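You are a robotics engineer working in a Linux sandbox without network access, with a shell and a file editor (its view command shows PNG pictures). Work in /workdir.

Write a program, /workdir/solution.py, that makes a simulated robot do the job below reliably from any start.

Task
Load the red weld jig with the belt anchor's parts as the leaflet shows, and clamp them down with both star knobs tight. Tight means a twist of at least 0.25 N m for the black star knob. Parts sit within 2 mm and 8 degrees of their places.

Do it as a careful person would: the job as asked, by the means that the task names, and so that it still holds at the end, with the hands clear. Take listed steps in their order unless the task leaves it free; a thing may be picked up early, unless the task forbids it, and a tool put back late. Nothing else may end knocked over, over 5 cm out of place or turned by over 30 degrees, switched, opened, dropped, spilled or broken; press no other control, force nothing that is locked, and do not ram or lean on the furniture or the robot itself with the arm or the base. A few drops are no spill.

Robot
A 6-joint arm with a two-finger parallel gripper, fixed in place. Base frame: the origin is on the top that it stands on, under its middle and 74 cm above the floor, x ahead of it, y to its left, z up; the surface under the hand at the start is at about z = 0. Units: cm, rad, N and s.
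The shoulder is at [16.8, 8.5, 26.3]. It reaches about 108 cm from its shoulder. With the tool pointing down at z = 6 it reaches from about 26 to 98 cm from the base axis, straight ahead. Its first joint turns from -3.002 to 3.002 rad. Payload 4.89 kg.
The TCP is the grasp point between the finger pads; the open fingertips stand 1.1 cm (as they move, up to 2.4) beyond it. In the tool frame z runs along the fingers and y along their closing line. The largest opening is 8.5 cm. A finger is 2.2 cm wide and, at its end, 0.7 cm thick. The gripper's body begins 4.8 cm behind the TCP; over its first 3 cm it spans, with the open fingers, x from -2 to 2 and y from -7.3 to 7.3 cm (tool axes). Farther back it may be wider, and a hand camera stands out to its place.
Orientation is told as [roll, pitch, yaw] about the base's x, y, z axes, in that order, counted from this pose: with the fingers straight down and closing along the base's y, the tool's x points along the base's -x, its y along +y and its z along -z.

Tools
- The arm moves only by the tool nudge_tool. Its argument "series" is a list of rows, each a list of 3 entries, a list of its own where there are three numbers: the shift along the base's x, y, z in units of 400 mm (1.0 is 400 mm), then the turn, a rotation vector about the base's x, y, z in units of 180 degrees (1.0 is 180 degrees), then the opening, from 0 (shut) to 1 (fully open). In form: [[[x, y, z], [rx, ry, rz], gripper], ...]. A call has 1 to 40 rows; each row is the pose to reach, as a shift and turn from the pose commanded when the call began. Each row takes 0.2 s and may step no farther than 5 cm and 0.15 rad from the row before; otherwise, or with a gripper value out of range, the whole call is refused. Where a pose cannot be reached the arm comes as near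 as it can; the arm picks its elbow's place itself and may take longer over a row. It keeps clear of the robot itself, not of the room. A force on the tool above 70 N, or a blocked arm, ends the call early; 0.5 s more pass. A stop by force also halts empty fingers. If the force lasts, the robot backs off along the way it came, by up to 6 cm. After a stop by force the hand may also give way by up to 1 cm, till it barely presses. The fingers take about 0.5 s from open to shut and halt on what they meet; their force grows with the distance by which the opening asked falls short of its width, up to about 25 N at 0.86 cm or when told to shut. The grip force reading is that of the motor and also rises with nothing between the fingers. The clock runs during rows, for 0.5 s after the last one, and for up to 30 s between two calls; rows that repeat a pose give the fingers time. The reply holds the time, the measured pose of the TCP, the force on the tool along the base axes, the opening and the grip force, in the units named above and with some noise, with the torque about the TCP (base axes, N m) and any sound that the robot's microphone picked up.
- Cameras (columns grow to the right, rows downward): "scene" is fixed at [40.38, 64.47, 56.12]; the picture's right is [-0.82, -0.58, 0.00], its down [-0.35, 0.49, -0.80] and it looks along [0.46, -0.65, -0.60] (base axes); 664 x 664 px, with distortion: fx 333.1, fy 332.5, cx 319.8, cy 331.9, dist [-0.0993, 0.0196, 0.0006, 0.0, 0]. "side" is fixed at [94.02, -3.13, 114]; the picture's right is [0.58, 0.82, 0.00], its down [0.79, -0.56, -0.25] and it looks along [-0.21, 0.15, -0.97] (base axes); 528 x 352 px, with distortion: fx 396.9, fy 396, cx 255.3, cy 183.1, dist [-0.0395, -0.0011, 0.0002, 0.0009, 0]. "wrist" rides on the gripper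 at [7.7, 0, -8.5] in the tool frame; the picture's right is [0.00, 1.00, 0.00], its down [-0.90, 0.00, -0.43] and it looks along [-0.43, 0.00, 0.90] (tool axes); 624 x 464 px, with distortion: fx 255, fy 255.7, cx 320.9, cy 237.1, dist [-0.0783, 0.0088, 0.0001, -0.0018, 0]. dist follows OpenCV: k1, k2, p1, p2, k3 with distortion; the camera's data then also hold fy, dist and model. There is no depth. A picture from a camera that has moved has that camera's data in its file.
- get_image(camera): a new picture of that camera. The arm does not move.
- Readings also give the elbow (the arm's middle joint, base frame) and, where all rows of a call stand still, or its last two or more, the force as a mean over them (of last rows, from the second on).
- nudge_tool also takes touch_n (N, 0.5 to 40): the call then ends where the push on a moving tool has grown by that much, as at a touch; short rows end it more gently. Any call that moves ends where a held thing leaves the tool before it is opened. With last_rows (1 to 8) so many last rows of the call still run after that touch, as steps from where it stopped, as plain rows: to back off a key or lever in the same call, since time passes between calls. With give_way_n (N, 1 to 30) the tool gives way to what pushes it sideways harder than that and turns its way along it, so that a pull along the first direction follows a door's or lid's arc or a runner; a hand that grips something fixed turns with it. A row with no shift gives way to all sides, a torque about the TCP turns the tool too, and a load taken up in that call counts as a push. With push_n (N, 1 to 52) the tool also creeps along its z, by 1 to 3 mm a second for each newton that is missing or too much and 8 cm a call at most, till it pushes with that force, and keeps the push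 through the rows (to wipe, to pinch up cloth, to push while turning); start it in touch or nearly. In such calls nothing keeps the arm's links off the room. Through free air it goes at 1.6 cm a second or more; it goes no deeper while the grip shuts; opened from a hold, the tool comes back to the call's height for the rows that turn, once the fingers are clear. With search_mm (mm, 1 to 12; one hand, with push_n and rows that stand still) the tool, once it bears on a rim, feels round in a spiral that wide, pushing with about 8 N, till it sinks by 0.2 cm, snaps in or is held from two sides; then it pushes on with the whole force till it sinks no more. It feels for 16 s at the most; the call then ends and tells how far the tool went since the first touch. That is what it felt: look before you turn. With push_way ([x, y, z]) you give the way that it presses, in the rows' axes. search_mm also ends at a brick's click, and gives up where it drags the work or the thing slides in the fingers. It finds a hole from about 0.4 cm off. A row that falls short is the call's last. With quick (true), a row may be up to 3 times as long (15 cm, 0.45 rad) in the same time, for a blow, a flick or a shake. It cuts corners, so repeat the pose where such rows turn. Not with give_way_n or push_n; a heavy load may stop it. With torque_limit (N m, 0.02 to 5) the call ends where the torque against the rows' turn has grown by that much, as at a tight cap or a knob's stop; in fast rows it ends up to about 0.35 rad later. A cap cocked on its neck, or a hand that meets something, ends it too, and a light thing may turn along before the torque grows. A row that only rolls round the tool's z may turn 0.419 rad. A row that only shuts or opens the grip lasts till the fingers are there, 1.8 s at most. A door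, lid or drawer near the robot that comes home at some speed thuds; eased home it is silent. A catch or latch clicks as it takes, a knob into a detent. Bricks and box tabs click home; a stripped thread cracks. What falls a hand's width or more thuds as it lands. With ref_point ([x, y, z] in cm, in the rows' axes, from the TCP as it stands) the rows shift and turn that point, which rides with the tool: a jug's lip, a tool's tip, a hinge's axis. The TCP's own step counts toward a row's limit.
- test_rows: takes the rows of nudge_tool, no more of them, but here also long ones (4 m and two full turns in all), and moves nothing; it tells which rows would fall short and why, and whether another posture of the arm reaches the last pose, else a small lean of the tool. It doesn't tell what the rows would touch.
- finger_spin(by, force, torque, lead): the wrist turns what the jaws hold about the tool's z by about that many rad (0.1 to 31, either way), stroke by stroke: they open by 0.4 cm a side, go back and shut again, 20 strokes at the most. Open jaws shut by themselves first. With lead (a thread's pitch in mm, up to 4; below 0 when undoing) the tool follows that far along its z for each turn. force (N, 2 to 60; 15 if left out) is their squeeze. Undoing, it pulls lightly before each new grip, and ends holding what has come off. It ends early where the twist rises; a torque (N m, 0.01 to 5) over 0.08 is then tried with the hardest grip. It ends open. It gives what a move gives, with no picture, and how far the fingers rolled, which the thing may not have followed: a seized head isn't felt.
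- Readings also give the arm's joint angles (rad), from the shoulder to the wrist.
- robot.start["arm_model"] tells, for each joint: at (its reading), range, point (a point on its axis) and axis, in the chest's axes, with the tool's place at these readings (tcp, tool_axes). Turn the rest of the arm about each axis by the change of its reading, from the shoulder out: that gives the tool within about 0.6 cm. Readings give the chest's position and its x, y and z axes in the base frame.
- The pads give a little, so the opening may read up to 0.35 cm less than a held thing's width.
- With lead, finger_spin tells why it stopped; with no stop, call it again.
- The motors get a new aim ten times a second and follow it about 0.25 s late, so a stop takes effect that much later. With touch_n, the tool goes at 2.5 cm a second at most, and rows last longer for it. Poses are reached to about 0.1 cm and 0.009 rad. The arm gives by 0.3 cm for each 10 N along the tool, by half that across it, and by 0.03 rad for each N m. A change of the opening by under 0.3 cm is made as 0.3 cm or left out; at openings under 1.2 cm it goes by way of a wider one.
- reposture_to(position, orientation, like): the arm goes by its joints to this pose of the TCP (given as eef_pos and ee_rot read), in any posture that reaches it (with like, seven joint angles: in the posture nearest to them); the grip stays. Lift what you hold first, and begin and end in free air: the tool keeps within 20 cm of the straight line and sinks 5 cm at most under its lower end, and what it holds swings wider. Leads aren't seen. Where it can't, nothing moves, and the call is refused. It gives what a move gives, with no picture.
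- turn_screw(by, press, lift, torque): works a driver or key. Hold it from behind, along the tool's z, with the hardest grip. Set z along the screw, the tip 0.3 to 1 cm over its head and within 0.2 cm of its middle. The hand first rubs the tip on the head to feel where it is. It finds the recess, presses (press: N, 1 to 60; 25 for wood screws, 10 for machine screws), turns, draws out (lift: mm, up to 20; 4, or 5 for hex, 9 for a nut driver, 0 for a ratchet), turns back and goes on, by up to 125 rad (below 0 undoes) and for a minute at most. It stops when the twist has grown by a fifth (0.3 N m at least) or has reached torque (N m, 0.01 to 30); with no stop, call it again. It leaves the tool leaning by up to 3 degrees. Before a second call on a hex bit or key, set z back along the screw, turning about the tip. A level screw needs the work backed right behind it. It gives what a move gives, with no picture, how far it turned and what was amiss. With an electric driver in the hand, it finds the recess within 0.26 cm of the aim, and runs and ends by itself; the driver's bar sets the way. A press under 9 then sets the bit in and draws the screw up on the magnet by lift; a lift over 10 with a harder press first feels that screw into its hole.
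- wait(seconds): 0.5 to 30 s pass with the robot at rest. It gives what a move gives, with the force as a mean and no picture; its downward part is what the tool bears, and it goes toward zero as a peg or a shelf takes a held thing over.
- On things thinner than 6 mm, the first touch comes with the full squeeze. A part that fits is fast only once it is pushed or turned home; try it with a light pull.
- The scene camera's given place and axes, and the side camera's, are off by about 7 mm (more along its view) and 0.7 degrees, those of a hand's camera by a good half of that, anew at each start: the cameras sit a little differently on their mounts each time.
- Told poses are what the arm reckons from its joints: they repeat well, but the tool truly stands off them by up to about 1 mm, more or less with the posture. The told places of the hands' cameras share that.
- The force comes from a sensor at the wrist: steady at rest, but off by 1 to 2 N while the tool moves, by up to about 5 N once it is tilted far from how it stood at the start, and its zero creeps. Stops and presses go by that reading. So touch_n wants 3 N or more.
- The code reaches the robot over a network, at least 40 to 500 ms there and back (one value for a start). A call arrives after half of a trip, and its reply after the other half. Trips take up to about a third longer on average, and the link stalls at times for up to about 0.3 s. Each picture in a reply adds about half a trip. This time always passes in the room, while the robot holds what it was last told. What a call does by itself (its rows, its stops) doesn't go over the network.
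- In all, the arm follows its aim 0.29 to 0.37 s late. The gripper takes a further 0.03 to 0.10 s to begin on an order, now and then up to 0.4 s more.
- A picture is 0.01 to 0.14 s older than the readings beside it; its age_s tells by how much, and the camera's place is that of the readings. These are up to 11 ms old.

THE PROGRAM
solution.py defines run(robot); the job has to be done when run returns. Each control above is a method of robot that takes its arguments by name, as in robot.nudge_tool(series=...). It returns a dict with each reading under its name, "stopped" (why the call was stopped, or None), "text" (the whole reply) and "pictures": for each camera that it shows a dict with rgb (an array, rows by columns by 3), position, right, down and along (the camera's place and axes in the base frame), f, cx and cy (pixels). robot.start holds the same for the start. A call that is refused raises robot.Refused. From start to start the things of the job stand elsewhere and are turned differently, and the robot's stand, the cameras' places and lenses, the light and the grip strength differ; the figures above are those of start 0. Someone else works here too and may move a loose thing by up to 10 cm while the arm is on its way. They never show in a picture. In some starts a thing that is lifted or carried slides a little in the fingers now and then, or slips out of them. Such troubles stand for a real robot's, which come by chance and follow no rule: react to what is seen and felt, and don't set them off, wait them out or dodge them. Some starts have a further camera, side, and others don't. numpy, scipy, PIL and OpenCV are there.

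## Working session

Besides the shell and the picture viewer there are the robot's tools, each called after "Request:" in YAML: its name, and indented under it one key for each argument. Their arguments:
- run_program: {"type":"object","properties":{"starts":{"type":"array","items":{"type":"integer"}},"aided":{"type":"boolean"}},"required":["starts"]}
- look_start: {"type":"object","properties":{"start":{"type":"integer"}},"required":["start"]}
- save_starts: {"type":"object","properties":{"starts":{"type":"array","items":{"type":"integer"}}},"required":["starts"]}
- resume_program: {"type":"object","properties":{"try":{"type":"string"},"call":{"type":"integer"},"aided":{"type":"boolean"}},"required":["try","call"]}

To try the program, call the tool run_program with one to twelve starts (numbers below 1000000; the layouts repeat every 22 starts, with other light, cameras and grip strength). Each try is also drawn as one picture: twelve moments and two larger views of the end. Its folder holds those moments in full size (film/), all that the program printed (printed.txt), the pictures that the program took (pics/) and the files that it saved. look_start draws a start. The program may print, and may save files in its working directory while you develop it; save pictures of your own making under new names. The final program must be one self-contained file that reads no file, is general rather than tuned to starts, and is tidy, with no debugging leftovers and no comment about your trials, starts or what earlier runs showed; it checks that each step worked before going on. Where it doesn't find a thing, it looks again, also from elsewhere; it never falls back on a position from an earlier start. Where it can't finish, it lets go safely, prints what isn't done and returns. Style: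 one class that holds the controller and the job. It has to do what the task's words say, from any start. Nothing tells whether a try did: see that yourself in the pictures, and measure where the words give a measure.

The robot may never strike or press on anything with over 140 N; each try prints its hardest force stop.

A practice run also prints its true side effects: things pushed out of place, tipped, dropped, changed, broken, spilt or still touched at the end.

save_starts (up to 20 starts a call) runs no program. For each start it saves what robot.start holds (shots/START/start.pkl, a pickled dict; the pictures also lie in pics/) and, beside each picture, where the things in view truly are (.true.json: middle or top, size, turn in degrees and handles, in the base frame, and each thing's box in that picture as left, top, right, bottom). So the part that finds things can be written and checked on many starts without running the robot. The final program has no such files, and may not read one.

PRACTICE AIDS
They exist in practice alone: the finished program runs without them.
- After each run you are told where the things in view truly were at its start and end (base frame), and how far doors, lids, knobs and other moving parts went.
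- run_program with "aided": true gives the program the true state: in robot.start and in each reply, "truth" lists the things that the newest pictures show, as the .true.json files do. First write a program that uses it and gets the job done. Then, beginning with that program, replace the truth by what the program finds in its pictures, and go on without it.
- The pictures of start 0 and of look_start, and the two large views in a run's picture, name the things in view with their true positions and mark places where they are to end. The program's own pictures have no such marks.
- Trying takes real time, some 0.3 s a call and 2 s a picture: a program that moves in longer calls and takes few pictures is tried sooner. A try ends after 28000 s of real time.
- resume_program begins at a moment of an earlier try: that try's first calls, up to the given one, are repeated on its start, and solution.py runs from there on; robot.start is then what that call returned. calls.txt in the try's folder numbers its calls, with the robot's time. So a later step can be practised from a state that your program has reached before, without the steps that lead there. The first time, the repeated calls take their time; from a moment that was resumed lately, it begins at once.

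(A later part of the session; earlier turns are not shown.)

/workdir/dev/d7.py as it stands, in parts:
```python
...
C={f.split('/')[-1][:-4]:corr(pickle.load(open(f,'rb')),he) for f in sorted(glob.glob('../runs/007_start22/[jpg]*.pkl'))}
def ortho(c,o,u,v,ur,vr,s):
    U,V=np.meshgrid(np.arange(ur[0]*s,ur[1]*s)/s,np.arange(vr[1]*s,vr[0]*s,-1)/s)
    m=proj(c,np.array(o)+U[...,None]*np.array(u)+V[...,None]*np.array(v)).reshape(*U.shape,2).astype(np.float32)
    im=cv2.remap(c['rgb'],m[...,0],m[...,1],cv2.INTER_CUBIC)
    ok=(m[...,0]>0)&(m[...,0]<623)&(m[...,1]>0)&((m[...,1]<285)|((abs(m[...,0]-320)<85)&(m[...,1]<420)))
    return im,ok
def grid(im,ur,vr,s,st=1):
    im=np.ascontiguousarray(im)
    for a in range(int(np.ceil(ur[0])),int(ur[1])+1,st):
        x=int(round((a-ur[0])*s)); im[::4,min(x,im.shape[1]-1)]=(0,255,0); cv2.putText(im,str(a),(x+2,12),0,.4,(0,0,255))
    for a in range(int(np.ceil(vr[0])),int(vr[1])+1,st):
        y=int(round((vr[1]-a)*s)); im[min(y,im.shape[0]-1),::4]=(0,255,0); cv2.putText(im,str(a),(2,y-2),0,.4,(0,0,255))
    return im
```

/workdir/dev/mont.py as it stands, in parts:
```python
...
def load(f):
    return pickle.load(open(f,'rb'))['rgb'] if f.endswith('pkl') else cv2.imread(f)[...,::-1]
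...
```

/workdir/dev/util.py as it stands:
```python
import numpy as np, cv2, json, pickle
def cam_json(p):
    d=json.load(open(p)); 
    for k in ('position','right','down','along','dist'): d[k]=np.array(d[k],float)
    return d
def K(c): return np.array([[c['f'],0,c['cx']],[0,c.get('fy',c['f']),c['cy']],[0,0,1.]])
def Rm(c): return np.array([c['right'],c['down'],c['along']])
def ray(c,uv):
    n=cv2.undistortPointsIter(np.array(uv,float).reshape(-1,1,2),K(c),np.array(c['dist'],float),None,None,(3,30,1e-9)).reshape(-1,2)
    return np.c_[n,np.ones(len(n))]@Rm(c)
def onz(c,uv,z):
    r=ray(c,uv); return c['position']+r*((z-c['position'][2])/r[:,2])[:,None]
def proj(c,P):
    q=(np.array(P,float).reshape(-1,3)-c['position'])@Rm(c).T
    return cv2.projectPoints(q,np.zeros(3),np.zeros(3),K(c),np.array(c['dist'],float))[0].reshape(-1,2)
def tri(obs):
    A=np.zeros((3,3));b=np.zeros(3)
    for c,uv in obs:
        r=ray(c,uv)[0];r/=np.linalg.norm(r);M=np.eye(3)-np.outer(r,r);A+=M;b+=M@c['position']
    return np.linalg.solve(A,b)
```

View /workdir/v/a.png

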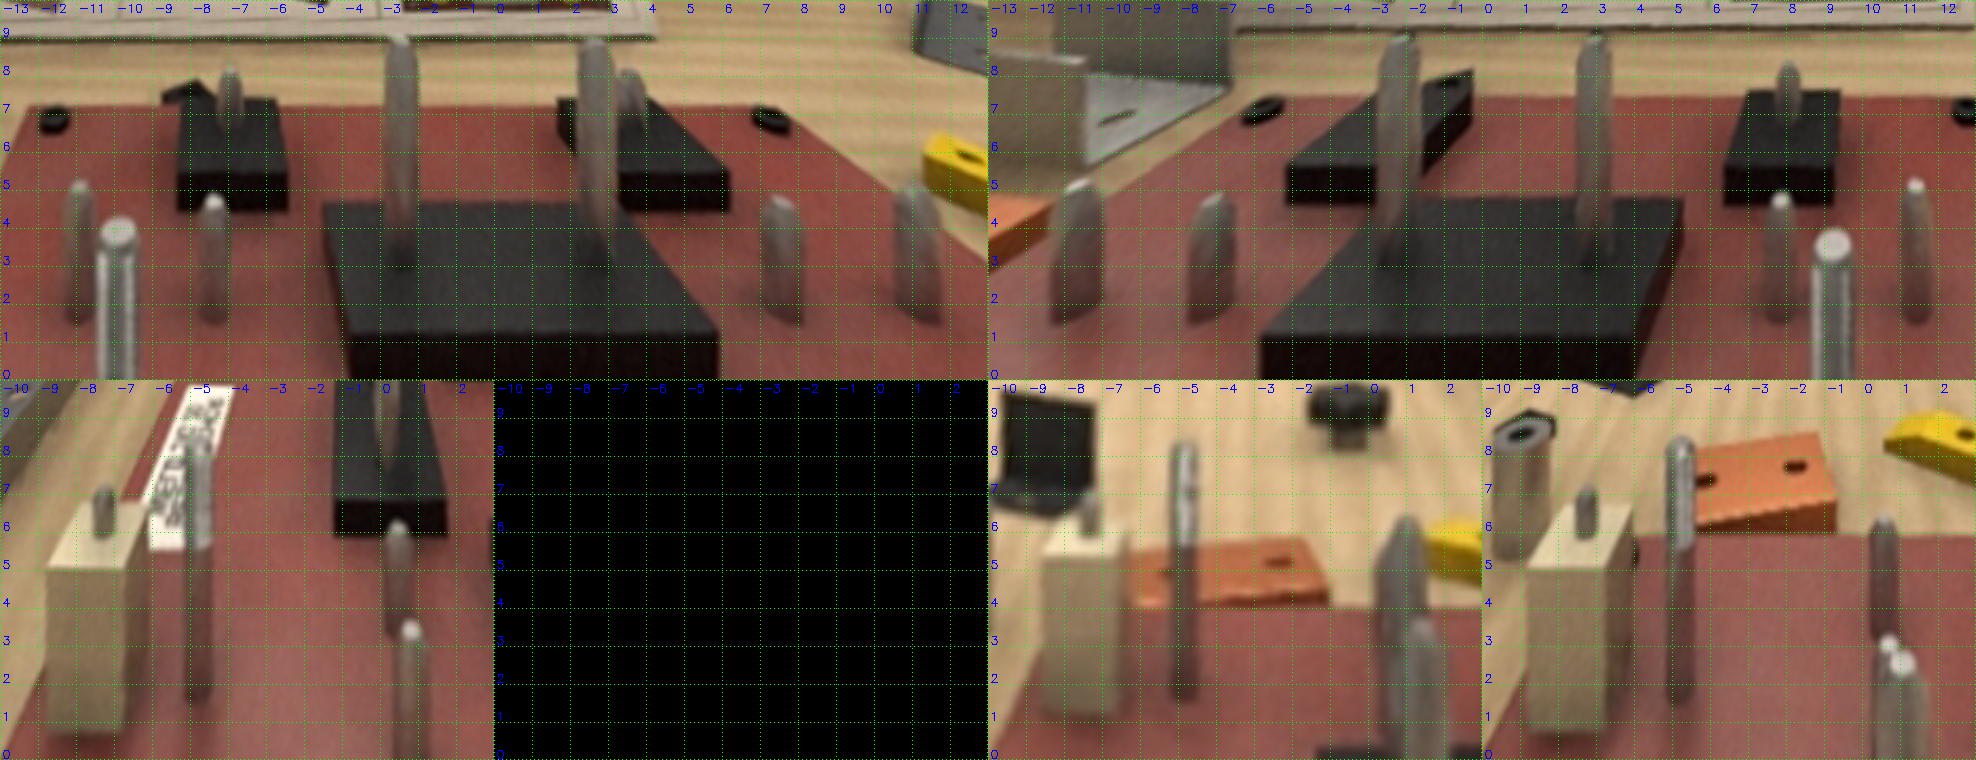

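```bash
mkdir -p /workdir/dev/src; cd /workdir/dev; cat > src/10_geometry.py <<'E'
# ----------------------------------------------------------------------------------------------
# Poses and solids (cm, rad; a pose is a 4 x 4 matrix)
# ----------------------------------------------------------------------------------------------

def pose(x=0.0, y=0.0, z=0.0, yaw=0.0):
    c, s = np.cos(yaw), np.sin(yaw)
    return np.array([[c, -s, 0, x], [s, c, 0, y], [0, 0, 1, z], [0, 0, 0, 1.0]])


def twist(vector):
    """The pose with shift vector[:3] and rotation vector vector[3:]."""
    frame = np.eye(4)
    frame[:3, :3] = cv2.Rodrigues(np.array(vector[3:], float))[0]
    frame[:3, 3] = vector[:3]
    return frame


def tilt(about_x=0.0, about_y=0.0):
    return twist([0, 0, 0, about_x, 0, 0]) @ twist([0, 0, 0, 0, about_y, 0])


def rotation_vector(frame):
    return Rotation.from_matrix(frame[:3, :3]).as_rotvec()


def apply(frame, points):
    return np.asarray(points, float) @ frame[:3, :3].T + frame[:3, 3]


def shifted(frame, shift):
    return pose(*shift) @ frame


def yaw_of(frame):
    return np.arctan2(frame[1, 0], frame[0, 0])


def wrap(angle, period=2 * np.pi):
    return (angle + period / 2) % period - period / 2


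def unit(vectors):
    return vectors / np.maximum(np.linalg.norm(vectors, axis=-1, keepdims=True), 1e-9)


def loft(first, second):
    """The convex solid between two like polygons: its corners, faces and edges."""
    n = len(first)
    corners = np.array([*first, *second], float)
    faces = [[i, (i + 1) % n, (i + 1) % n + n, i + n] for i in range(n)]
    faces += [list(range(n)), list(range(n, 2 * n))]
    planes = []
    for face in faces:
        ring = corners[face]
        normal = unit(np.cross(ring, np.roll(ring, -1, 0)).sum(0))
        normal *= np.sign(normal @ (ring.mean(0) - corners.mean(0)))
        planes.append([*normal, -normal @ ring.mean(0)])
    edges = []
    for i in range(n):
        j = (i + 1) % n
        edges += [(i, j, i, n), (i + n, j + n, i, n + 1), (j, j + n, i, j)]
    return Record(corners=corners, faces=faces, planes=np.array(planes), edges=edges)


def prism(outline, z0, z1):
    return loft([(x, y, z0) for x, y in outline], [(x, y, z1) for x, y in outline])


def bar(profile, x0, x1):
    return loft([(x0, y, z) for y, z in profile], [(x1, y, z) for y, z in profile])


def box(x0, x1, y0, y1, z0, z1):
    return prism([(x0, y0), (x1, y0), (x1, y1), (x0, y1)], z0, z1)


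def rod(x, y, radius, z0, z1, top_radius=None, sides=16):
    angles = np.arange(sides) * 2 * np.pi / sides
    return loft(*[[(x + r * np.cos(a), y + r * np.sin(a), z) for a in angles]
                  for r, z in ((radius, z0), (top_radius or radius, z1))])


def stack_planes(solids):
    """The solids' planes as one array; short lists are filled up by repeating."""
    most = max(len(solid.planes) for solid in solids)
    return np.array([np.resize(solid.planes, (most, 4)) for solid in solids])


def distance(planes, points):
    """Signed distance (a lower bound) of each point from the nearest of the solids."""
    flat = planes.reshape(-1, 4)
    side = points @ flat[:, :3].T + flat[:, 3]
    return side.reshape(len(points), *planes.shape[:2]).max(2).min(1)


def hidden(planes, points, eye):
    """Which of the points one of the solids hides from the eye."""
    flat = planes.reshape(-1, 4).astype(np.float32)
    size = (len(points), *planes.shape[:2])
    start = (points.astype(np.float32) @ flat[:, :3].T + flat[:, 3]).reshape(size)
    end = (flat[:, :3] @ eye + flat[:, 3]).astype(np.float32).reshape(size[1:])
    with np.errstate(divide="ignore", invalid="ignore"):
        crossing = start / (start - end)
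    enter = np.where(start > 0, np.where(end > 0, 2, crossing), 0).max(2)
    leave = np.where((start <= 0) & (end > 0), crossing, 1).min(2)
    return (enter < leave).any(1)


def shape(solids, holes=(), step=0.3):
    """A rigid body of solids with upright holes (x, y, radius, z0, z1), sampled along its edges."""
    planes = stack_planes(solids)
    rows = []
    for solid in solids:
        for i, j, left, right in solid.edges:
            a, b = solid.corners[i], solid.corners[j]
            count = int(np.linalg.norm(b - a) / step + 0.63)
            rows += [(a + (b - a) * (k + 0.5) / count, unit(b - a), solid.planes[left, :3],
                      solid.planes[right, :3]) for k in range(count)]
    points, _, one, two = np.array(rows).transpose(1, 0, 2)
    bend = (one * two).sum(1, keepdims=True)
    over_one, over_two = unit(one * bend - two), unit(two * bend - one)
    buried = [distance(planes, points + 0.02 * way) < 0
              for way in (one + over_one, two + over_two, one + two)]
    seam = np.where(buried[2], buried[0] & buried[1], buried[0] | buried[1])
    rows = [row for row, drop in zip(rows, seam) if not drop]
    lifts = [unit(row[2] + row[3]) for row in rows]
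    concave = (buried[2] & ~seam)[~seam]
    for k in np.nonzero(concave)[0]:
        point, tangent, one, two = rows[k]
        if distance(planes, (point + 0.02 * (one - two))[None])[0] < 0:
            one, two = two, one
        rows[k], lifts[k] = (point, tangent, one, one + 1e-3 * two), unit(one - two)
    sharp = [c or row[2] @ row[3] < 0.9 for row, c in zip(rows, concave)]
    for x, y, radius, z0, z1 in holes:
        for angle in np.arange(14) * np.pi / 7:
            out = np.array([np.cos(angle), np.sin(angle), 0])
            for z, up in ((z1, UP), (z0, -UP)):
                rows.append((np.array([x, y, z]) + radius * out, np.cross(UP, out), up, -out))
                lifts.append(up)
                sharp.append(True)
    points, tangents, one, two = np.array(rows).transpose(1, 0, 2)
    return Record(solids=solids, holes=holes, planes=planes, points=points, tangents=tangents,
                  one=one, two=two, lifted=points + 0.03 * np.array(lifts), sharp=np.array(sharp),
                  corners=np.vstack([solid.corners for solid in solids]))
E
cat > src/00_head.py <<'E'
"""Loads the red weld jig with the belt anchor's parts and clamps them down with the star knobs."""
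from functools import lru_cache
from types import SimpleNamespace as Record

import cv2
import numpy as np
from numpy.linalg import inv, norm
from scipy.spatial.transform import Rotation

UP = np.array([0.0, 0.0, 1.0])
E
cat > fitdims.py <<'E'
exec(open('src/00_head.py').read()); exec(open('src/10_geometry.py').read())
import pickle,glob,sys
def mkview(p):
    T=np.eye(4); T[:3,:3]=Rotation.from_matrix(np.array([p['right'],p['down'],p['along']]).T).as_matrix(); T[:3,3]=p['position']
    return Record(rgb=p['rgb'],told=T,f=np.array([p['f'],p['fy']]),c=np.array([p['cx'],p['cy']]),dist=np.array(p['dist']),img=cv2.GaussianBlur(np.sqrt(p['rgb'].astype(np.float32)/255),(0,0),.6))
def project(v,P):
    z=np.maximum(P[:,2],1e-3);x=P[:,0]/z;y=P[:,1]/z;r=np.minimum(x*x+y*y,4);k1,k2,p1,p2,_=v.dist;s=1+k1*r+k2*r*r
    return np.c_[x*s+2*p1*x*y+p2*(r+2*x*x),y*s+p1*(r+2*y*y)+2*p2*x*y]*v.f+v.c
def visible(v,S,T):
    eye=inv(T)[:3,3]; w=eye-S.points; a=(w*S.one).sum(1)>0;b=(w*S.two).sum(1)>0
    i=np.nonzero((a!=b)|(a&b&S.sharp))[0]
    uv=project(v,apply(T,S.points[i])); ok=(uv[:,0]>6)&(uv[:,0]<618)&(uv[:,1]>6)&((uv[:,1]<284)|((abs(uv[:,0]-320)<80)&(uv[:,1]<420)))&(apply(T,S.points[i])[:,2]>3)
    i=i[ok]
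    if len(i): i=i[~hidden(S.planes,S.lifted[i],eye)]
    return i,(a!=b)[i]
def match(v,S,T,i,r):
    uv=project(v,apply(T,S.points[i])); t=unit(project(v,apply(T,S.points[i]+.05*S.tangents[i]))-uv); n=np.c_[-t[:,1],t[:,0]]
    s=np.arange(-r-1,r+1.01,.5); P=(uv[:,None]+s[None,:,None]*n[:,None]).astype(np.float32)
    prof=sum(cv2.remap(v.img,(P+k*t[:,None]).astype(np.float32),None,cv2.INTER_LINEAR) for k in(-1,0,1))/3
    g=norm(prof[:,2:]-prof[:,:-2],axis=2); s=s[1:-1]
    pk=(g[:,1:-1]>=g[:,2:])&(g[:,1:-1]>g[:,:-2]); sc=pk*g[:,1:-1]*np.exp(-(s[1:-1]/r)**2); k=sc.argmax(1)+1; q=np.arange(len(i))
    a,b,c=g[q,k-1],g[q,k],g[q,k+1]; d=s[k]+.5*np.clip(.5*(a-c)/np.minimum(a-2*b+c,-1e-6),-1,1)
    return uv+d[:,None]*n,n,np.where(sc.max(1)>0,np.minimum(b/.05,1)**2,0)
def solve(views,build,d0,free,poses,he,fit_he=False,rs=(5,4,3,3,2,2,2,1.5,1.5)):
    d=dict(d0); x=np.r_[[d[k] for k in free],np.ravel(poses),he if fit_he else []]; nf=len(free); m=len(poses)
    def un(x):
        return {**d0,**dict(zip(free,x[:nf]))},[pose(*p[:2],0,p[2]) for p in x[nf:nf+3*m].reshape(-1,3)],twist(x[nf+3*m:] if fit_he else he)
    x0=x.copy()
    for r in rs:
        d,Ps,H=un(x); S=build(d); M=[]
        for vi,v in enumerate(views):
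            for pi,P in enumerate(Ps):
                T=inv(v.told@H)@P
                if norm(T[:3,3])>36: continue
                i,sil=visible(v,S,T)
                if len(i)>8: e,n,w=match(v,S,T,i,r); M.append((v,pi,i,e,n,w*np.where(sil,1,.6)))
        def res(x,S=None):
            d,Ps,H=un(x); S=S or build(d)
            return np.concatenate([((project(v,apply(inv(v.told@H)@Ps[pi],S.points[i]))-e)*n).sum(1) for v,pi,i,e,n,w in M])
        f=res(x,S); J=np.array([(res(x+1e-5*e,None if k<nf else S)-f)/1e-5 for k,e in enumerate(np.eye(len(x)))]).T; w0=np.concatenate([q[-1] for q in M]); dx=np.zeros(len(x))
        for _ in range(6):
            w=w0/(1+((f+J@dx)/(.25*r))**2)**2; dx=-np.linalg.solve(J.T@(w[:,None]*J)+20*np.eye(len(x)),J.T@(w*f))
        x+=dx
    d,Ps,H=un(x); print({k:round(float(d[k]),3) for k in free},np.round(x[nf:],4),'med',np.median(abs(f[w0>.3])),len(f))
    return d,x,M,build(d),Ps,H
def overlay(M,S,Ps,H,n=8,sc=4,cols=4,size=120):
    out=[]
    M=sorted(M,key=lambda q:norm((inv(q[0].told@H)@Ps[q[1]])[:3,3]))[:n]
    for v,pi,i,e,nn,w in M:
        uv=project(v,apply(inv(v.told@H)@Ps[pi],S.points[i])); c=(uv.min(0)+uv.max(0))/2-size/2
        im=cv2.warpAffine(((v.rgb/255)**.6*255).astype(np.uint8),np.array([[sc,0,-c[0]*sc],[0,sc,-c[1]*sc]]),(size*sc,size*sc),flags=cv2.INTER_CUBIC)
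        for p in (uv-c)*sc: cv2.circle(im,(int(p[0]*16),int(p[1]*16)),14,(0,255,255),-1,cv2.LINE_AA,4)
        out.append(im)
    return out
def save(out,cols):
    while len(out)%cols: out.append(out[0]*0)
    cv2.imwrite('../v/a.png',np.vstack([np.hstack(out[i:i+cols]) for i in range(0,len(out),cols)])[...,::-1])
V=[mkview(pickle.load(open(f,'rb'))) for f in sorted(glob.glob('../runs/007_start22/[jp]*.pkl'))]
E
cat > fitjig.py <<'E'
from fitdims import *
def pin(x,y,r,z0,z1,d): return [rod(x,y,r,z0,z1-d['cl']),rod(x,y,r,z1-d['cl'],z1,d['tr'])]
def jig(d):
    d=Record(**d);D=vars(d)
    s=[box(-d.w,d.w,d.y0,d.y1,0,d.h),box(-d.cw,d.cw,-d.cd,d.cd,d.h,d.bz),box(-d.lw,d.lw,d.l0,d.l1,d.h,d.h+.03)]
    for k in(-1,1):
        s+=[box(k*d.b0,k*d.b1,d.by0,d.by1,d.h,d.bz2),box(k*d.sx-d.pw,k*d.sx+d.pw,d.py0,d.py1,d.h,d.pz)]
        s+=pin(k*d.x1,0,d.r1,d.bz,d.z1,D)+pin(k*d.x2,0,d.r2,d.h,d.z2,D)+pin(k*d.x3,0,d.r2,d.h,d.z3,D)+pin(k*d.x4,d.y4,d.r2,d.bz2,d.z4,D)
        s+=[rod(k*d.sx,d.sy,d.sr,d.h,d.sz),rod(k*d.sx,d.hy,d.hr,d.pz,d.hz)]
        s+=[rod(k*d.kx,y,d.kr,d.h,d.kz) for y in(d.ky0,d.ky1)]
    return shape(s,step=.21)
d=dict(w=15,y0=-9.9,y1=8.7,h=1.6,cw=4.5,cd=2.0,bz=3.0,lw=4.8,l0=-9.1,l1=-6.9,b0=5.1,b1=8.9,by0=3.2,by1=7.1,bz2=3.0,sx=9.4,pw=1.1,py0=-9.1,py1=-6.9,pz=5.8,x1=2.6,r1=.42,z1=9.0,x2=7.6,r2=.42,z2=4.7,x3=11.2,z3=5.1,x4=7,y4=5.4,z4=4.9,sy=-5.4,sr=.38,sz=8.3,hy=-8,hr=.28,hz=7.1,kx=13.6,kr=.55,kz=1.9,ky0=-8.5,ky1=7.3,cl=.6,tr=.18)
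he=np.load('he7.npy')
d,x,M,S,Ps,H=solve(V[:16],jig,d,[],[[63.95,20.75,np.radians(45)]],he,rs=(8,6,4,3))
d,x,M,S,Ps,H=solve(V[:16],jig,d,list(d),[x[:3]],he,True,rs=(4,3,3,2,2,2,1.5))
np.save('he7b.npy',x[-6:])
o=overlay(M,S,Ps,H,n=16,sc=2,size=480); save([o[1][100:800],o[7][100:800]],2)
E
time python3 fitjig.py
```

```text
{} [63.9925 20.8681  0.7849] med 0.5530558116734088 27492
{'w': 14.947, 'y0': -9.952, 'y1': 8.757, 'h': 1.596, 'cw': 4.378, 'cd': 1.987, 'bz': 2.972, 'lw': 4.83, 'l0': -9.121, 'l1': -6.87, 'b0': 5.227, 'b1': 8.787, 'by0': 3.225, 'by1': 6.987, 'bz2': 2.941, 'sx': 9.404, 'pw': 1.089, 'py0': -9.074, 'py1': -7.106, 'pz': 5.772, 'x1': 2.602, 'r1': 0.457, 'z1': 8.932, 'x2': 7.609, 'r2': 0.445, 'z2': 4.668, 'x3': 11.203, 'z3': 5.016, 'x4': 7.004, 'y4': 5.419, 'z4': 5.048, 'sy': -5.503, 'sr': 0.381, 'sz': 8.08, 'hy': -8.002, 'hr': 0.274, 'hz': 7.161, 'kx': 13.608, 'kr': 0.611, 'kz': 1.719, 'ky0': -8.601, 'ky1': 7.413, 'cl': 0.669, 'tr': 0.153} [ 6.39825e+01  2.08778e+01  7.85600e-01  2.10100e-01 -4.17600e-01
  5.13000e-02 -4.30000e-03 -1.60000e-03 -5.00000e-03] med 0.2648610025644514 27102
real	1m24.268s
user	2m20.401s
sys	0m2.885s
```

View /workdir/v/a.png

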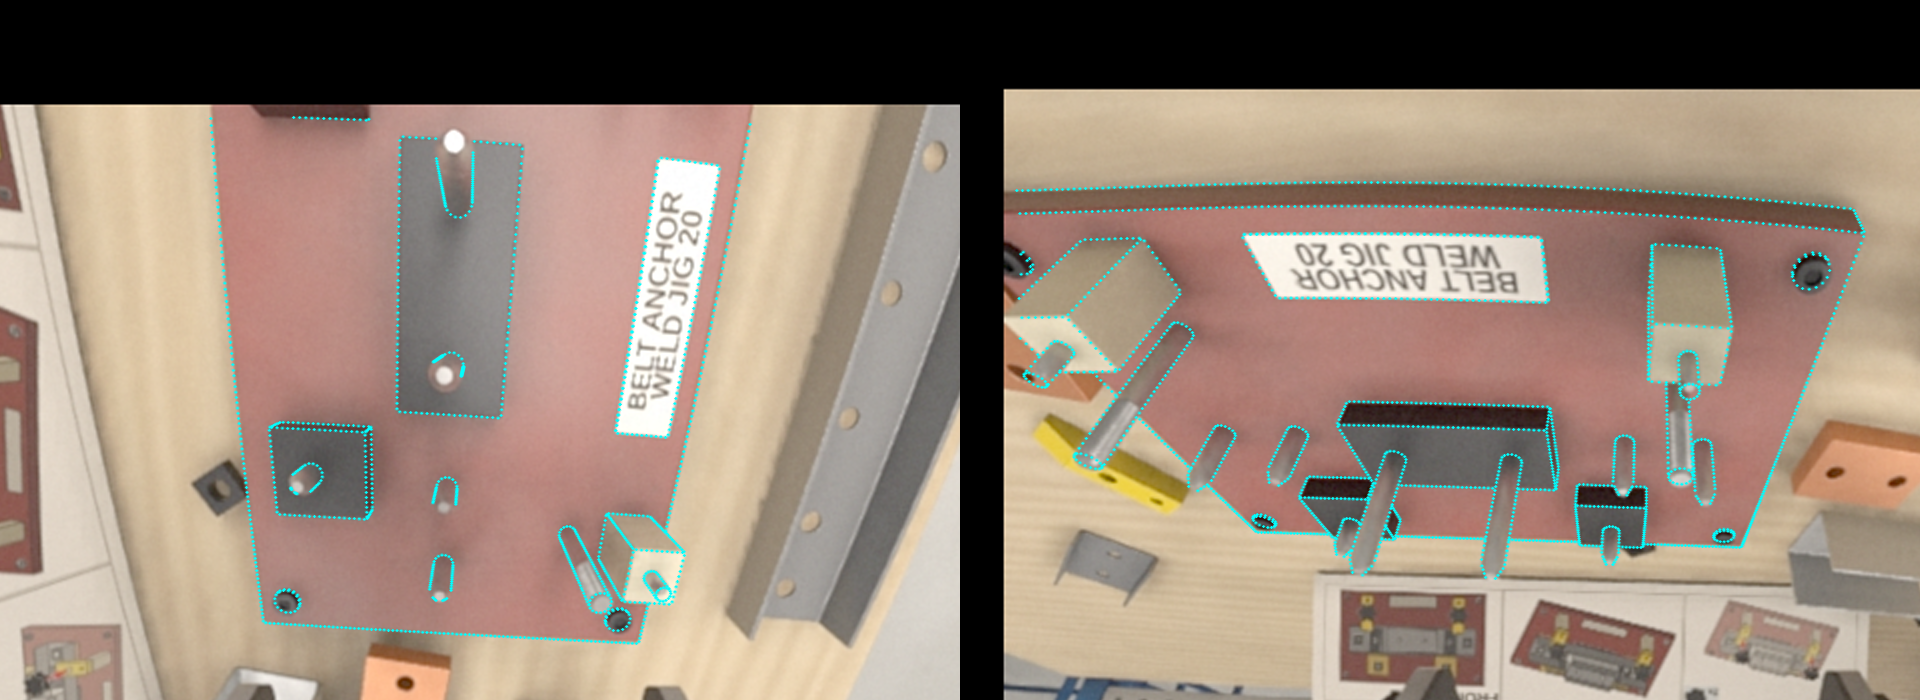

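```bash
cd /workdir/dev; cat > fitparts.py <<'E'
from fitdims import *
he=np.load('he7b.npy'); R=np.radians
def chan(xs):
    def f(d):
        d=Record(**d)
        return shape([box(-d.l,d.l,-d.w,d.w,0,d.t),box(-d.l,d.l,-d.w,-d.w+d.t,0,d.h),box(-d.l,d.l,d.w-d.t,d.w,0,d.h)],[(k*x,0,d.r,0,d.t) for x in xs for k in(-1,1)],step=.217)
    return f
def ell(d):
    d=Record(**d); return shape([box(-d.l,d.l,d.y0,d.y1,0,d.t),box(-d.l,d.l,d.y0,d.y0+d.t,0,d.h)],[(0,0,d.r,0,d.t)],step=.217)
def blk(d):
    d=Record(**d); return shape([box(-d.l,d.l,-d.w,d.w,0,d.h)],[(k*d.x,0,d.r,0,d.h) for k in ((-1,1) if d.x else (0,))],step=.217)
def tube(d):
    d=Record(**d); return shape([rod(0,0,d.R,0,d.h,sides=24)],[(0,0,d.r,0,d.h)],step=.217)
def strap(d):
    d=Record(**d); return shape([bar([(d.y0,0),(d.y1,0),(d.y1,d.hn),(d.yc,d.h),(d.y0,d.h)],-d.w,d.w)],[(0,0,d.r,0,d.h),(0,d.hy,d.r2,0,d.h)],step=.217)
jobs=dict(
 channel=(chan([2.6,7.6,11.2]),dict(l=13,w=2.8,t=.2,h=2.8,r=.55),[[76.2,7.5,R(43)]]),
 doubler=(chan([2.6]),dict(l=5,w=2.5,t=.2,h=4.25,r=.55),[[40.2,10.6,R(37)]]),
 plate=(chan([2.6]),dict(l=5,w=2.5,t=.2,h=1.5,r=.55),[[75.6,55.5,R(85)]]),
 block=(blk,dict(l=3.1,w=2.2,h=1.4,x=1.8,r=.55),[[48.5,8,R(38)],[80.7,30.3,R(-59)]]),
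 nut=(blk,dict(l=.95,w=.95,h=.9,x=0,r=.55),[[50.7,22.1,R(168)],[88.2,19.5,R(166)],[91.5,25.4,R(71)]]),
 tube=(tube,dict(R=1,h=4,r=.5),[[37.5,-7.1,0],[85.3,23.2,0]]),
 bracket=(ell,dict(l=2.2,y0=-2.5,y1=1.8,t=.2,h=4,r=.55),[[52.1+.35*.84,.5+.35*.545,R(-57)]]),
 bulk=(ell,dict(l=2.45,y0=-1.4,y1=1.4,t=.2,h=4,r=.55),[[47.6,-18.4,R(-25)],[94,31.2,R(-18)]]),
 strap=(strap,dict(y0=-3.6,y1=3.5,hn=.6,yc=1.8,h=1.4,w=1.1,r=.5,hy=-2.5,r2=.36),[[56,-9.4,R(-40)]]))
out=[]
for k in sys.argv[1:]:
    b,d,P=jobs[k]; print(k)
    d,x,M,S,Ps,H=solve(V,b,d,[],P,he,rs=(5,4,3))
    d,x,M,S,Ps,H=solve(V,b,d,[q for q in d if d[q]],x.reshape(-1,3),he,rs=(4,3,3,2,2,1.5,1.5))
    out+=overlay(M,S,Ps,H,n=3,sc=3,size=108)
save(out,6)
E
time python3 fitparts.py channel doubler plate block nut tube bracket bulk strap
```

```text
channel
{} [76.0936  7.5331  0.7507] med 0.5950613878667268 8657
{'l': 12.978, 'w': 2.793, 't': 0.242, 'h': 2.739, 'r': 0.525} [76.1187  7.4929  0.751 ] med 0.3284637406468315 8657
doubler
{} [40.108  10.6641  0.6376] med 0.5697164572775306 2830
{'l': 4.976, 'w': 2.494, 't': 0.231, 'h': 4.232, 'r': 0.492} [40.1089 10.6673  0.6383] med 0.354250699281682 2825
plate
{} [75.4931 55.5998  1.4817] med 0.9346376508474282 1175
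{'l': 5.016, 'w': 2.373, 't': 0.11, 'h': 1.308, 'r': 0.54} [75.4864 55.618   1.4777] med 0.3055537045002005 1158
block
{} [48.3866  8.0753  0.6545 80.5909 30.3179 -1.0266] med 0.4625509586185199 4823
{'l': 3.084, 'w': 2.175, 'h': 1.361, 'x': 1.8, 'r': 0.454} [48.3966  8.0666  0.6539 80.5854 30.3174 -1.0279] med 0.2703264206647806 4761
nut
{} [50.6193 22.1629  2.9207 88.161  19.5794  2.9025 91.4247 25.4656  1.2336] med 0.5492527298629256 1972
{'l': 0.911, 'w': 0.918, 'h': 0.885, 'r': 0.472} [50.6188 22.17    2.9329 88.1752 19.5611  2.8992 91.4276 25.4549  1.2349] med 0.29083117842676065 1970
tube
{} [ 3.74126e+01 -7.03560e+00  1.18400e-01  8.52796e+01  2.32214e+01
 -3.49000e-02] med 0.33842398226260595 1254
{'R': 0.989, 'h': 4.01, 'r': 0.442} [ 3.74250e+01 -7.02950e+00  3.46300e-01  8.52726e+01  2.32227e+01
 -5.50000e-03] med 0.2543594837188599 1255
bracket
{} [52.3134  0.7478 -0.9835] med 0.494931500870738 2689
{'l': 2.229, 'y0': -2.585, 'y1': 1.662, 't': 0.108, 'h': 4.147, 'r': 0.393} [52.4055  0.7915 -0.9877] med 0.3537215590477142 2762
bulk
{} [ 47.5775 -18.3893  -0.4474  93.9486  31.2464  -0.3146] med 0.4798241909593286 1525
{'l': 2.418, 'y0': -1.367, 'y1': 1.349, 't': 0.191, 'h': 4.181, 'r': 0.462} [ 47.5842 -18.3282  -0.4483  93.9205  31.2213  -0.3126] med 0.228897906839856 1488
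strap
{} [55.9192 -9.3265 -0.696 ] med 0.4881130410358303 1154
{'y0': -3.465, 'y1': 3.578, 'hn': 0.513, 'yc': 1.69, 'h': 1.338, 'w': 1.079, 'r': 0.415, 'hy': -2.485, 'r2': 0.312} [55.8813 -9.3959 -0.6976] med 0.22642707824707373 1134
real	0m7.446s
user	0m7.488s
sys	0m0.147s
```

View /workdir/v/a.png

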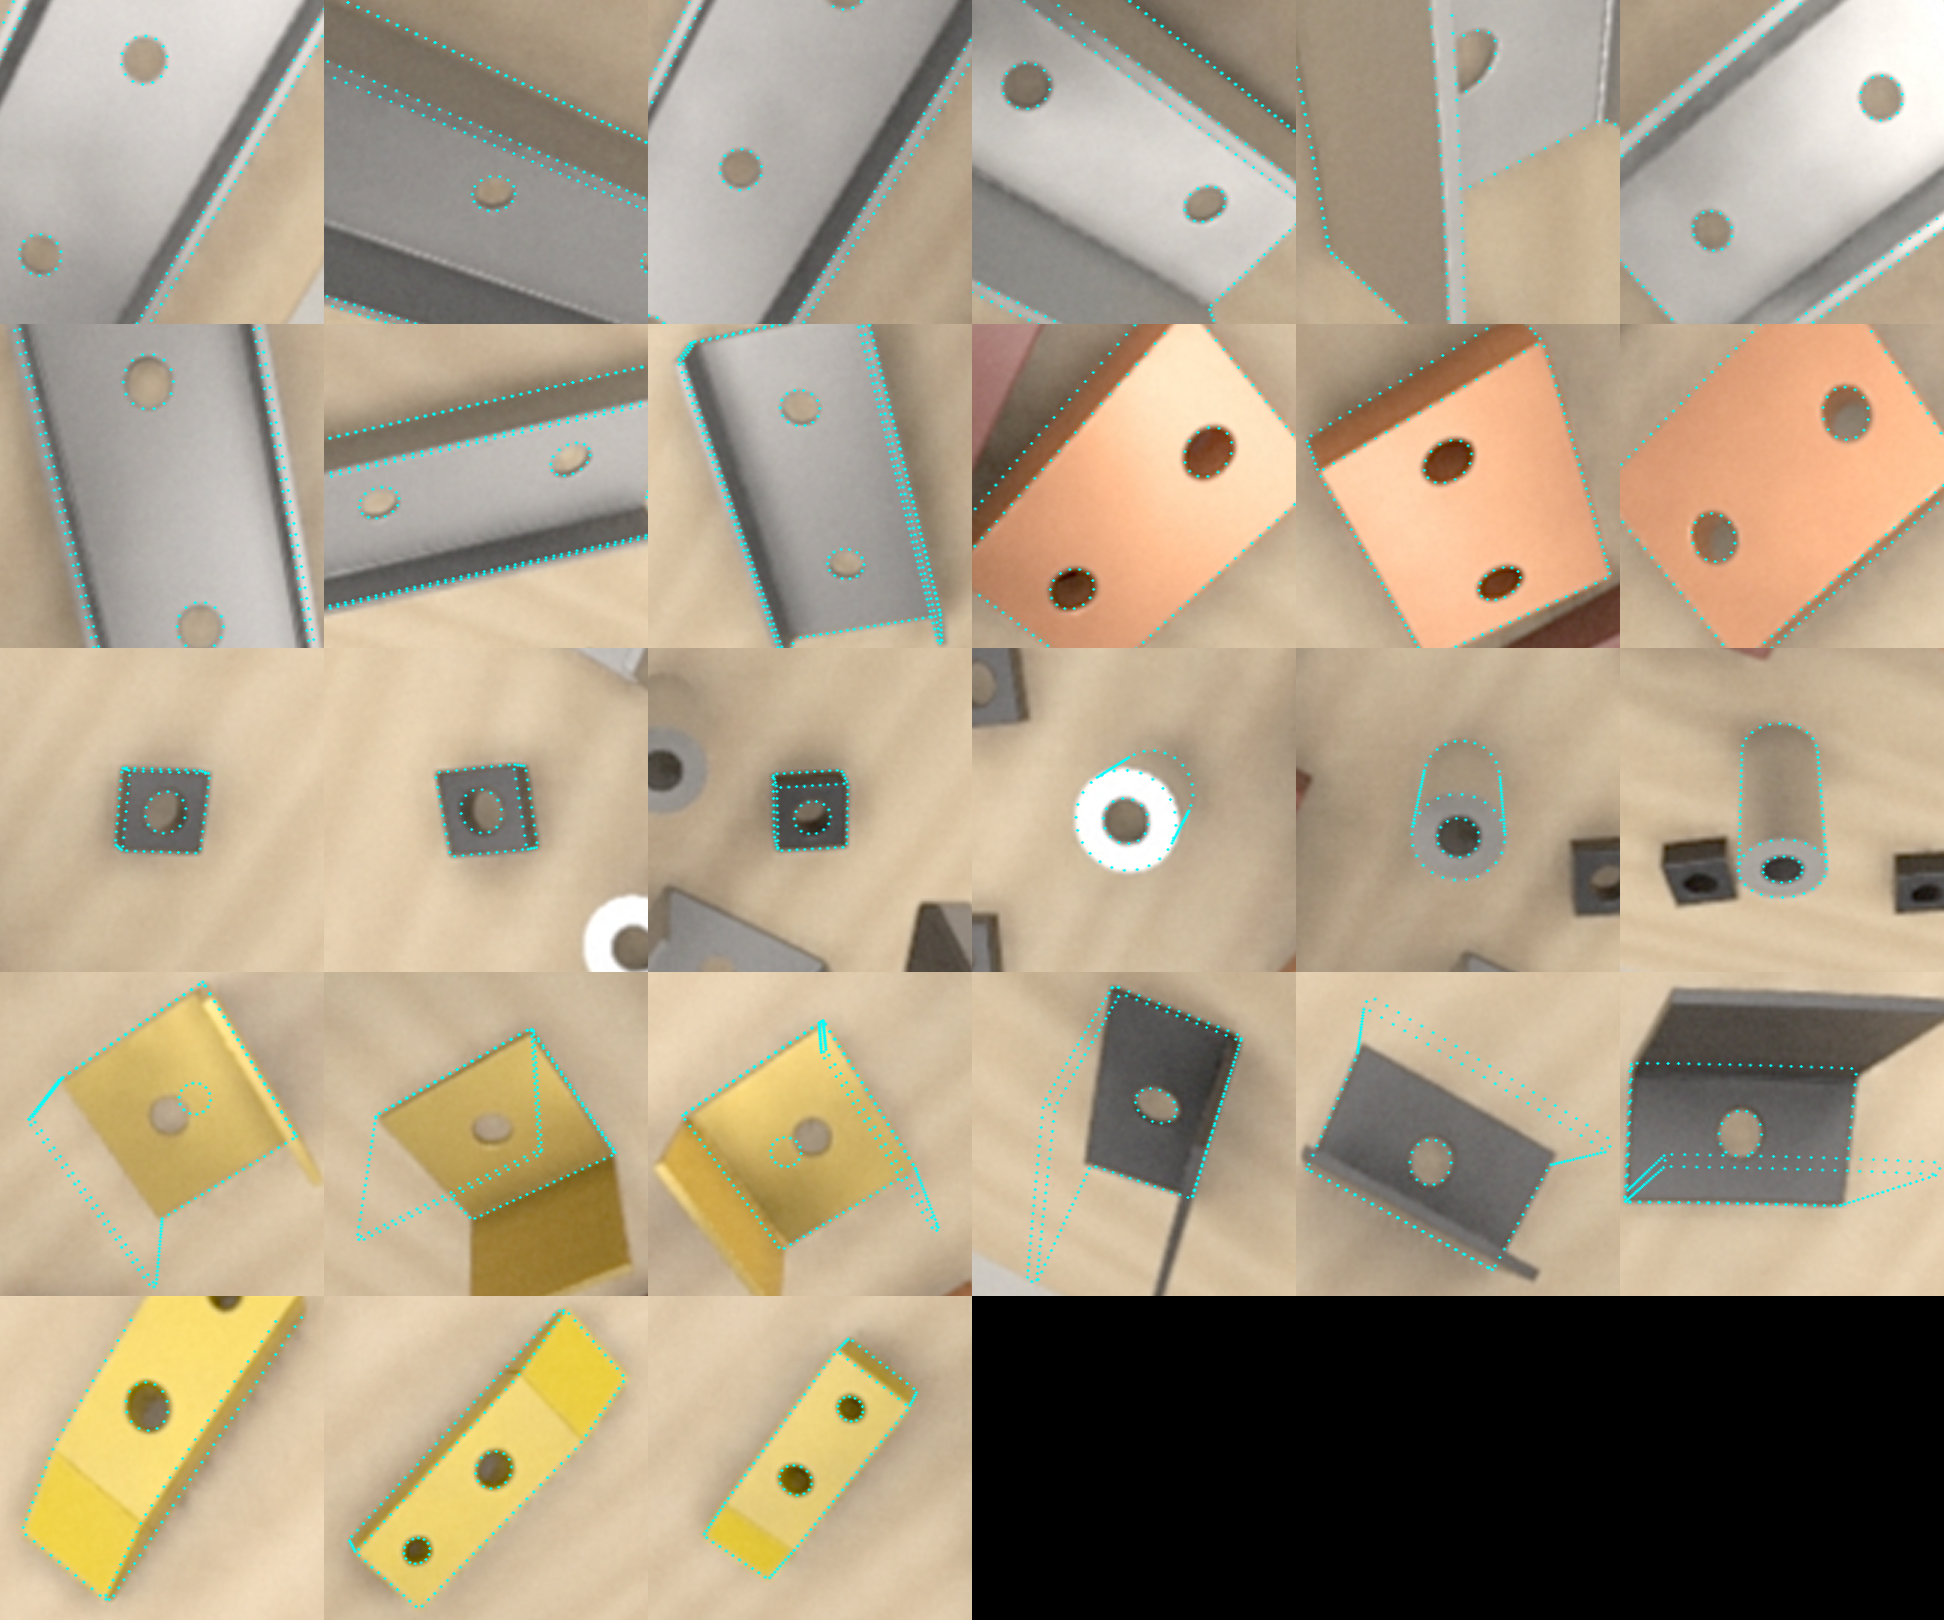

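```bash
cd /workdir/dev; sed -i 's/box(-d.l,d.l,-d.w,-d.w+d.t,0,d.h),box(-d.l,d.l,d.w-d.t,d.w,0,d.h)/box(-d.l,d.l,-d.w,-d.w+d.t,d.t,d.h),box(-d.l,d.l,d.w-d.t,d.w,d.t,d.h)/; s/d.y0+d.t,0,d.h/d.y0+d.t,d.t,d.h/; s/\[\[52.1+.35\*.84,.5+.35\*.545,R(-57)\]\]/[[52.0-.35*.84,.55-.35*.545,R(123)]]/; s/\[\[47.6,-18.4,R(-25)\],\[94,31.2,R(-18)\]\]/[[47.6,-18.4,R(155)],[94,31.2,R(162)]]/; s/\[\[75.6,55.5,R(85)\]\]/[[75.49,55.6,R(85)]]/' fitparts.py; python3 fitparts.py channel doubler plate bracket bulk | grep -v '^{}'
python3 -c "
from d7 import *
k=tri([(C['p16'],(264,273)),(C['p20'],(401,171)),(C['g50'],(370,24))]);print(k)
out=[]
for n in ('p16','p18','p19','p21'):
    im,ok=ortho(C[n],k,[1,0,0],[0,1,0],(-3,3),(-3,3),60); out.append(grid(((im/255)**.5*255).astype(np.uint8),(-3,3),(-3,3),60))
o2=[]
for n in ('p16','p17','p20','j00'):
    d=k-C[n]['position'];u=np.cross(d,[0,0,1]);u/=np.linalg.norm(u);print(n,d)
    im,ok=ortho(C[n],[k[0],k[1],0],u,[0,0,1],(-3,3),(-1,5),60); o2.append(grid(((im/255)**.5*255).astype(np.uint8),(-3,3),(-1,5),60))
o3=[cv2.resize(((pickle.load(open(f'../runs/007_start22/s{i}.pkl','rb'))['rgb']/255)**.5*255).astype(np.uint8),(480,480)) for i in range(3)]
cv2.imwrite('../v/a.png',np.vstack([np.hstack(out),np.hstack(o2),np.hstack(o3)])[...,::-1])
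"
```

```text
channel
{'l': 12.977, 'w': 2.798, 't': 0.246, 'h': 2.731, 'r': 0.525} [76.1234  7.4875  0.7509] med 0.3492072001099374 9006
doubler
{'l': 4.973, 'w': 2.495, 't': 0.23, 'h': 4.236, 'r': 0.491} [40.1148 10.6647  0.6392] med 0.32542690634727545 2798
plate
{'l': 4.994, 'w': 2.493, 't': 0.242, 'h': 1.423, 'r': 0.528} [75.4763 55.5806  1.4765] med 0.2835539579391363 1269
bracket
{'l': 2.171, 'y0': -2.538, 'y1': 1.775, 't': 0.236, 'h': 3.956, 'r': 0.508} [51.7358  0.3711  2.1551] med 0.3317783623933888 2713
bulk
{'l': 2.424, 'y0': -1.362, 'y1': 1.375, 't': 0.184, 'h': 3.968, 'r': 0.459} [ 47.582  -18.323    2.7038  93.9407  31.2196   2.8286] med 0.32347847521305073 1451
[47.5775035  -6.68366525  1.75421739]
p16 [ -4.6509911  -11.67821249 -17.52874532]
p17 [  7.98651054  -6.90268051 -13.54276055]
p20 [ 10.03516423   5.12752039 -13.50179607]
j00 [-15.69276194 -25.97183495 -21.33851336]
```

View /workdir/v/a.png

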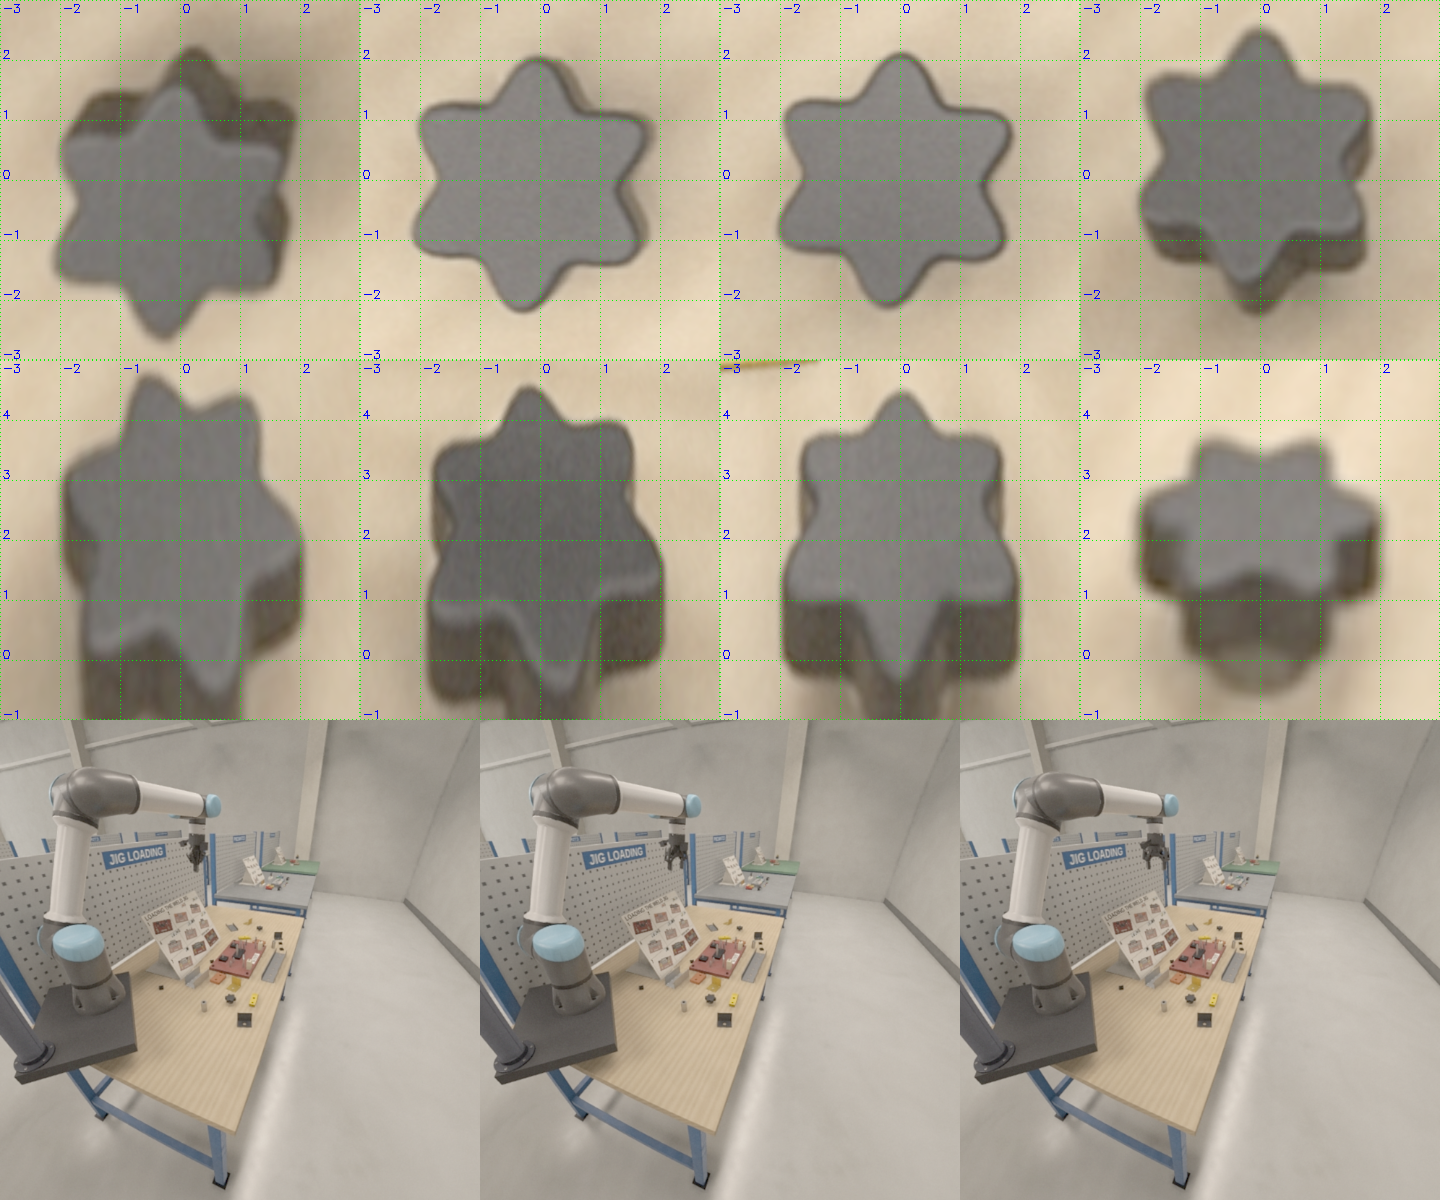

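```bash
cd /workdir/dev; cat > fitknob.py <<'E'
from fitdims import *
he=np.load('he7b.npy')
def knob(d):
    d=Record(**d); s=[rod(0,0,d.r,0,d.z0)]
    for k in range(6):
        s.append(prism(apply(pose(yaw=k*np.pi/3),[(0,0,0),(d.v*.866,-d.v/2,0),(d.R,-d.w,0),(d.R,d.w,0),(d.v*.866,d.v/2,0)])[:,:2],d.z0,d.z1))
    return shape(s,step=.217)
d=dict(r=.9,z0=1.2,z1=2.4,v=1.45,R=2.0,w=.2)
d,x,M,S,Ps,H=solve(V,knob,d,[],[[47.5,-6.75,np.radians(27)]],he,rs=(5,4,3))
d,x,M,S,Ps,H=solve(V,knob,d,list(d),x.reshape(-1,3),he,rs=(4,3,3,2,2,1.5,1.5))
out=overlay(M,S,Ps,H,n=6,sc=3,size=108)
MOUNT=np.eye(4);MOUNT[:3,:3]=Rotation.from_matrix(np.array([[0,1,0],[-.9029,0,-.4298],[-.4298,0,.9029]]).T).as_matrix();MOUNT[:3,3]=[7.7,0,-8.5]
for v,f in zip(V[:5],sorted(glob.glob('../runs/007_start22/[jp]*.pkl'))):
    e=pickle.load(open(f,'rb'))['eef'];T=np.eye(4);T[:3,:3]=e[1];T[:3,3]=e[0]; D=inv(T)@v.told; print(D[:3,3].round(3),rotation_vector(inv(MOUNT)@D).round(4))
def tip(g): return 1.1+np.sqrt(5.75**2-(g/2-.55)**2)-4.4
def grip(g):
    t=tip(g);s=[]
    for k in(-1,1):
        def part(prof,w): return bar([(k*y,z) for y,z in prof],-w,w)
        y=g/2
        s.append(part([(y,t),(y+.7,t),(y+.7,t-3.75),(y,t-3.75)],1.1))
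        s.append(part([(y+.7,t-.9),(y+1.4,t-1.9),(y+1.4,t-3.2),(y+.7,t-3.2)],.75))
        s.append(part([(y+.2,t-3.8),(y+1.4,t-3.0),(y+3.1,t-4.8),(y+3.0,t-5.6),(y+.2,t-5.0)],1.35))
        s.append(part([(y+.15,t-4.2),(y+1.3,t-4.7),(1.9,-8),(.7,-7.5)],1.95))
        a=.8*(1-g/8.5); ky,kz=3.06+3.15*np.cos(a)+.41*np.sin(a),-8.35+3.15*np.sin(a)-.41*np.cos(a)
        s.append(part([(y+2.0,t-4.9),(y+3.1,t-4.8),(ky+.7,kz),(ky,kz-.7),(3,-9)],1.1))
    s.append(box(-3.2,3.2,-4,4,-14,-6.5))
    return shape(s)
o2=[]
for n,g in (('g100',8.53),('g50',4.21),('g0',0)):
    v=mkview(pickle.load(open(f'../runs/007_start22/{n}.pkl','rb'))); S=grip(g); T=inv(MOUNT@twist(he)); eye=inv(T)[:3,3]
    i=np.nonzero(~hidden(S.planes,S.lifted,eye))[0]; uv=project(v,apply(T,S.points[i]))
    im=cv2.resize(((v.rgb/255)**.45*255).astype(np.uint8),None,fx=2,fy=2,interpolation=cv2.INTER_CUBIC)
    for p in uv*2+.5: cv2.circle(im,(int(p[0]*16),int(p[1]*16)),16,(0,255,255),-1,cv2.LINE_AA,4)
    o2.append(im[500:928,(0 if g>5 else 100):][:,:648+0] if g>5 else im[500:928,200:848])
cv2.imwrite('../v/a.png',np.vstack([np.hstack(out),np.hstack(o2)])[...,::-1])
E
python3 fitknob.py; python3 -c "
import cv2,numpy as np
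a=[cv2.imread(f'../shots/{s}/pics/000_{c}.png') for s,c in ((1,'scene'),(18,'side'),(7,'side'))]
b=np.vstack([a[1],a[2]])[:664]
cv2.imwrite('../v/b.png',(np.hstack([a[0],b])/255)**.6*255)"
```

```text
{} [47.5842 -6.7138  0.4615] med 0.6964178234338586 1403
{'r': 0.876, 'z0': 1.326, 'z1': 2.508, 'v': 1.453, 'R': 2.025, 'w': 0.185} [47.5797 -6.6953  0.4633] med 0.3152663782238964 1406
[ 7.672 -0.068 -8.49 ] [-0.0016  0.0006 -0.0004]
[ 7.674 -0.081 -8.5  ] [-0.0016  0.      0.0008]
[ 7.721 -0.018 -8.505] [ 0.0005 -0.0006  0.0001]
[ 7.709 -0.013 -8.49 ] [-0.0011 -0.0002  0.001 ]
[ 7.692  0.063 -8.509] [0.0011 0.0002 0.0009][ WARN:0@0.071] global loadsave.cpp:1063 imwrite_ Unsupported depth image for selected encoder is fallbacked to CV_8U.
```

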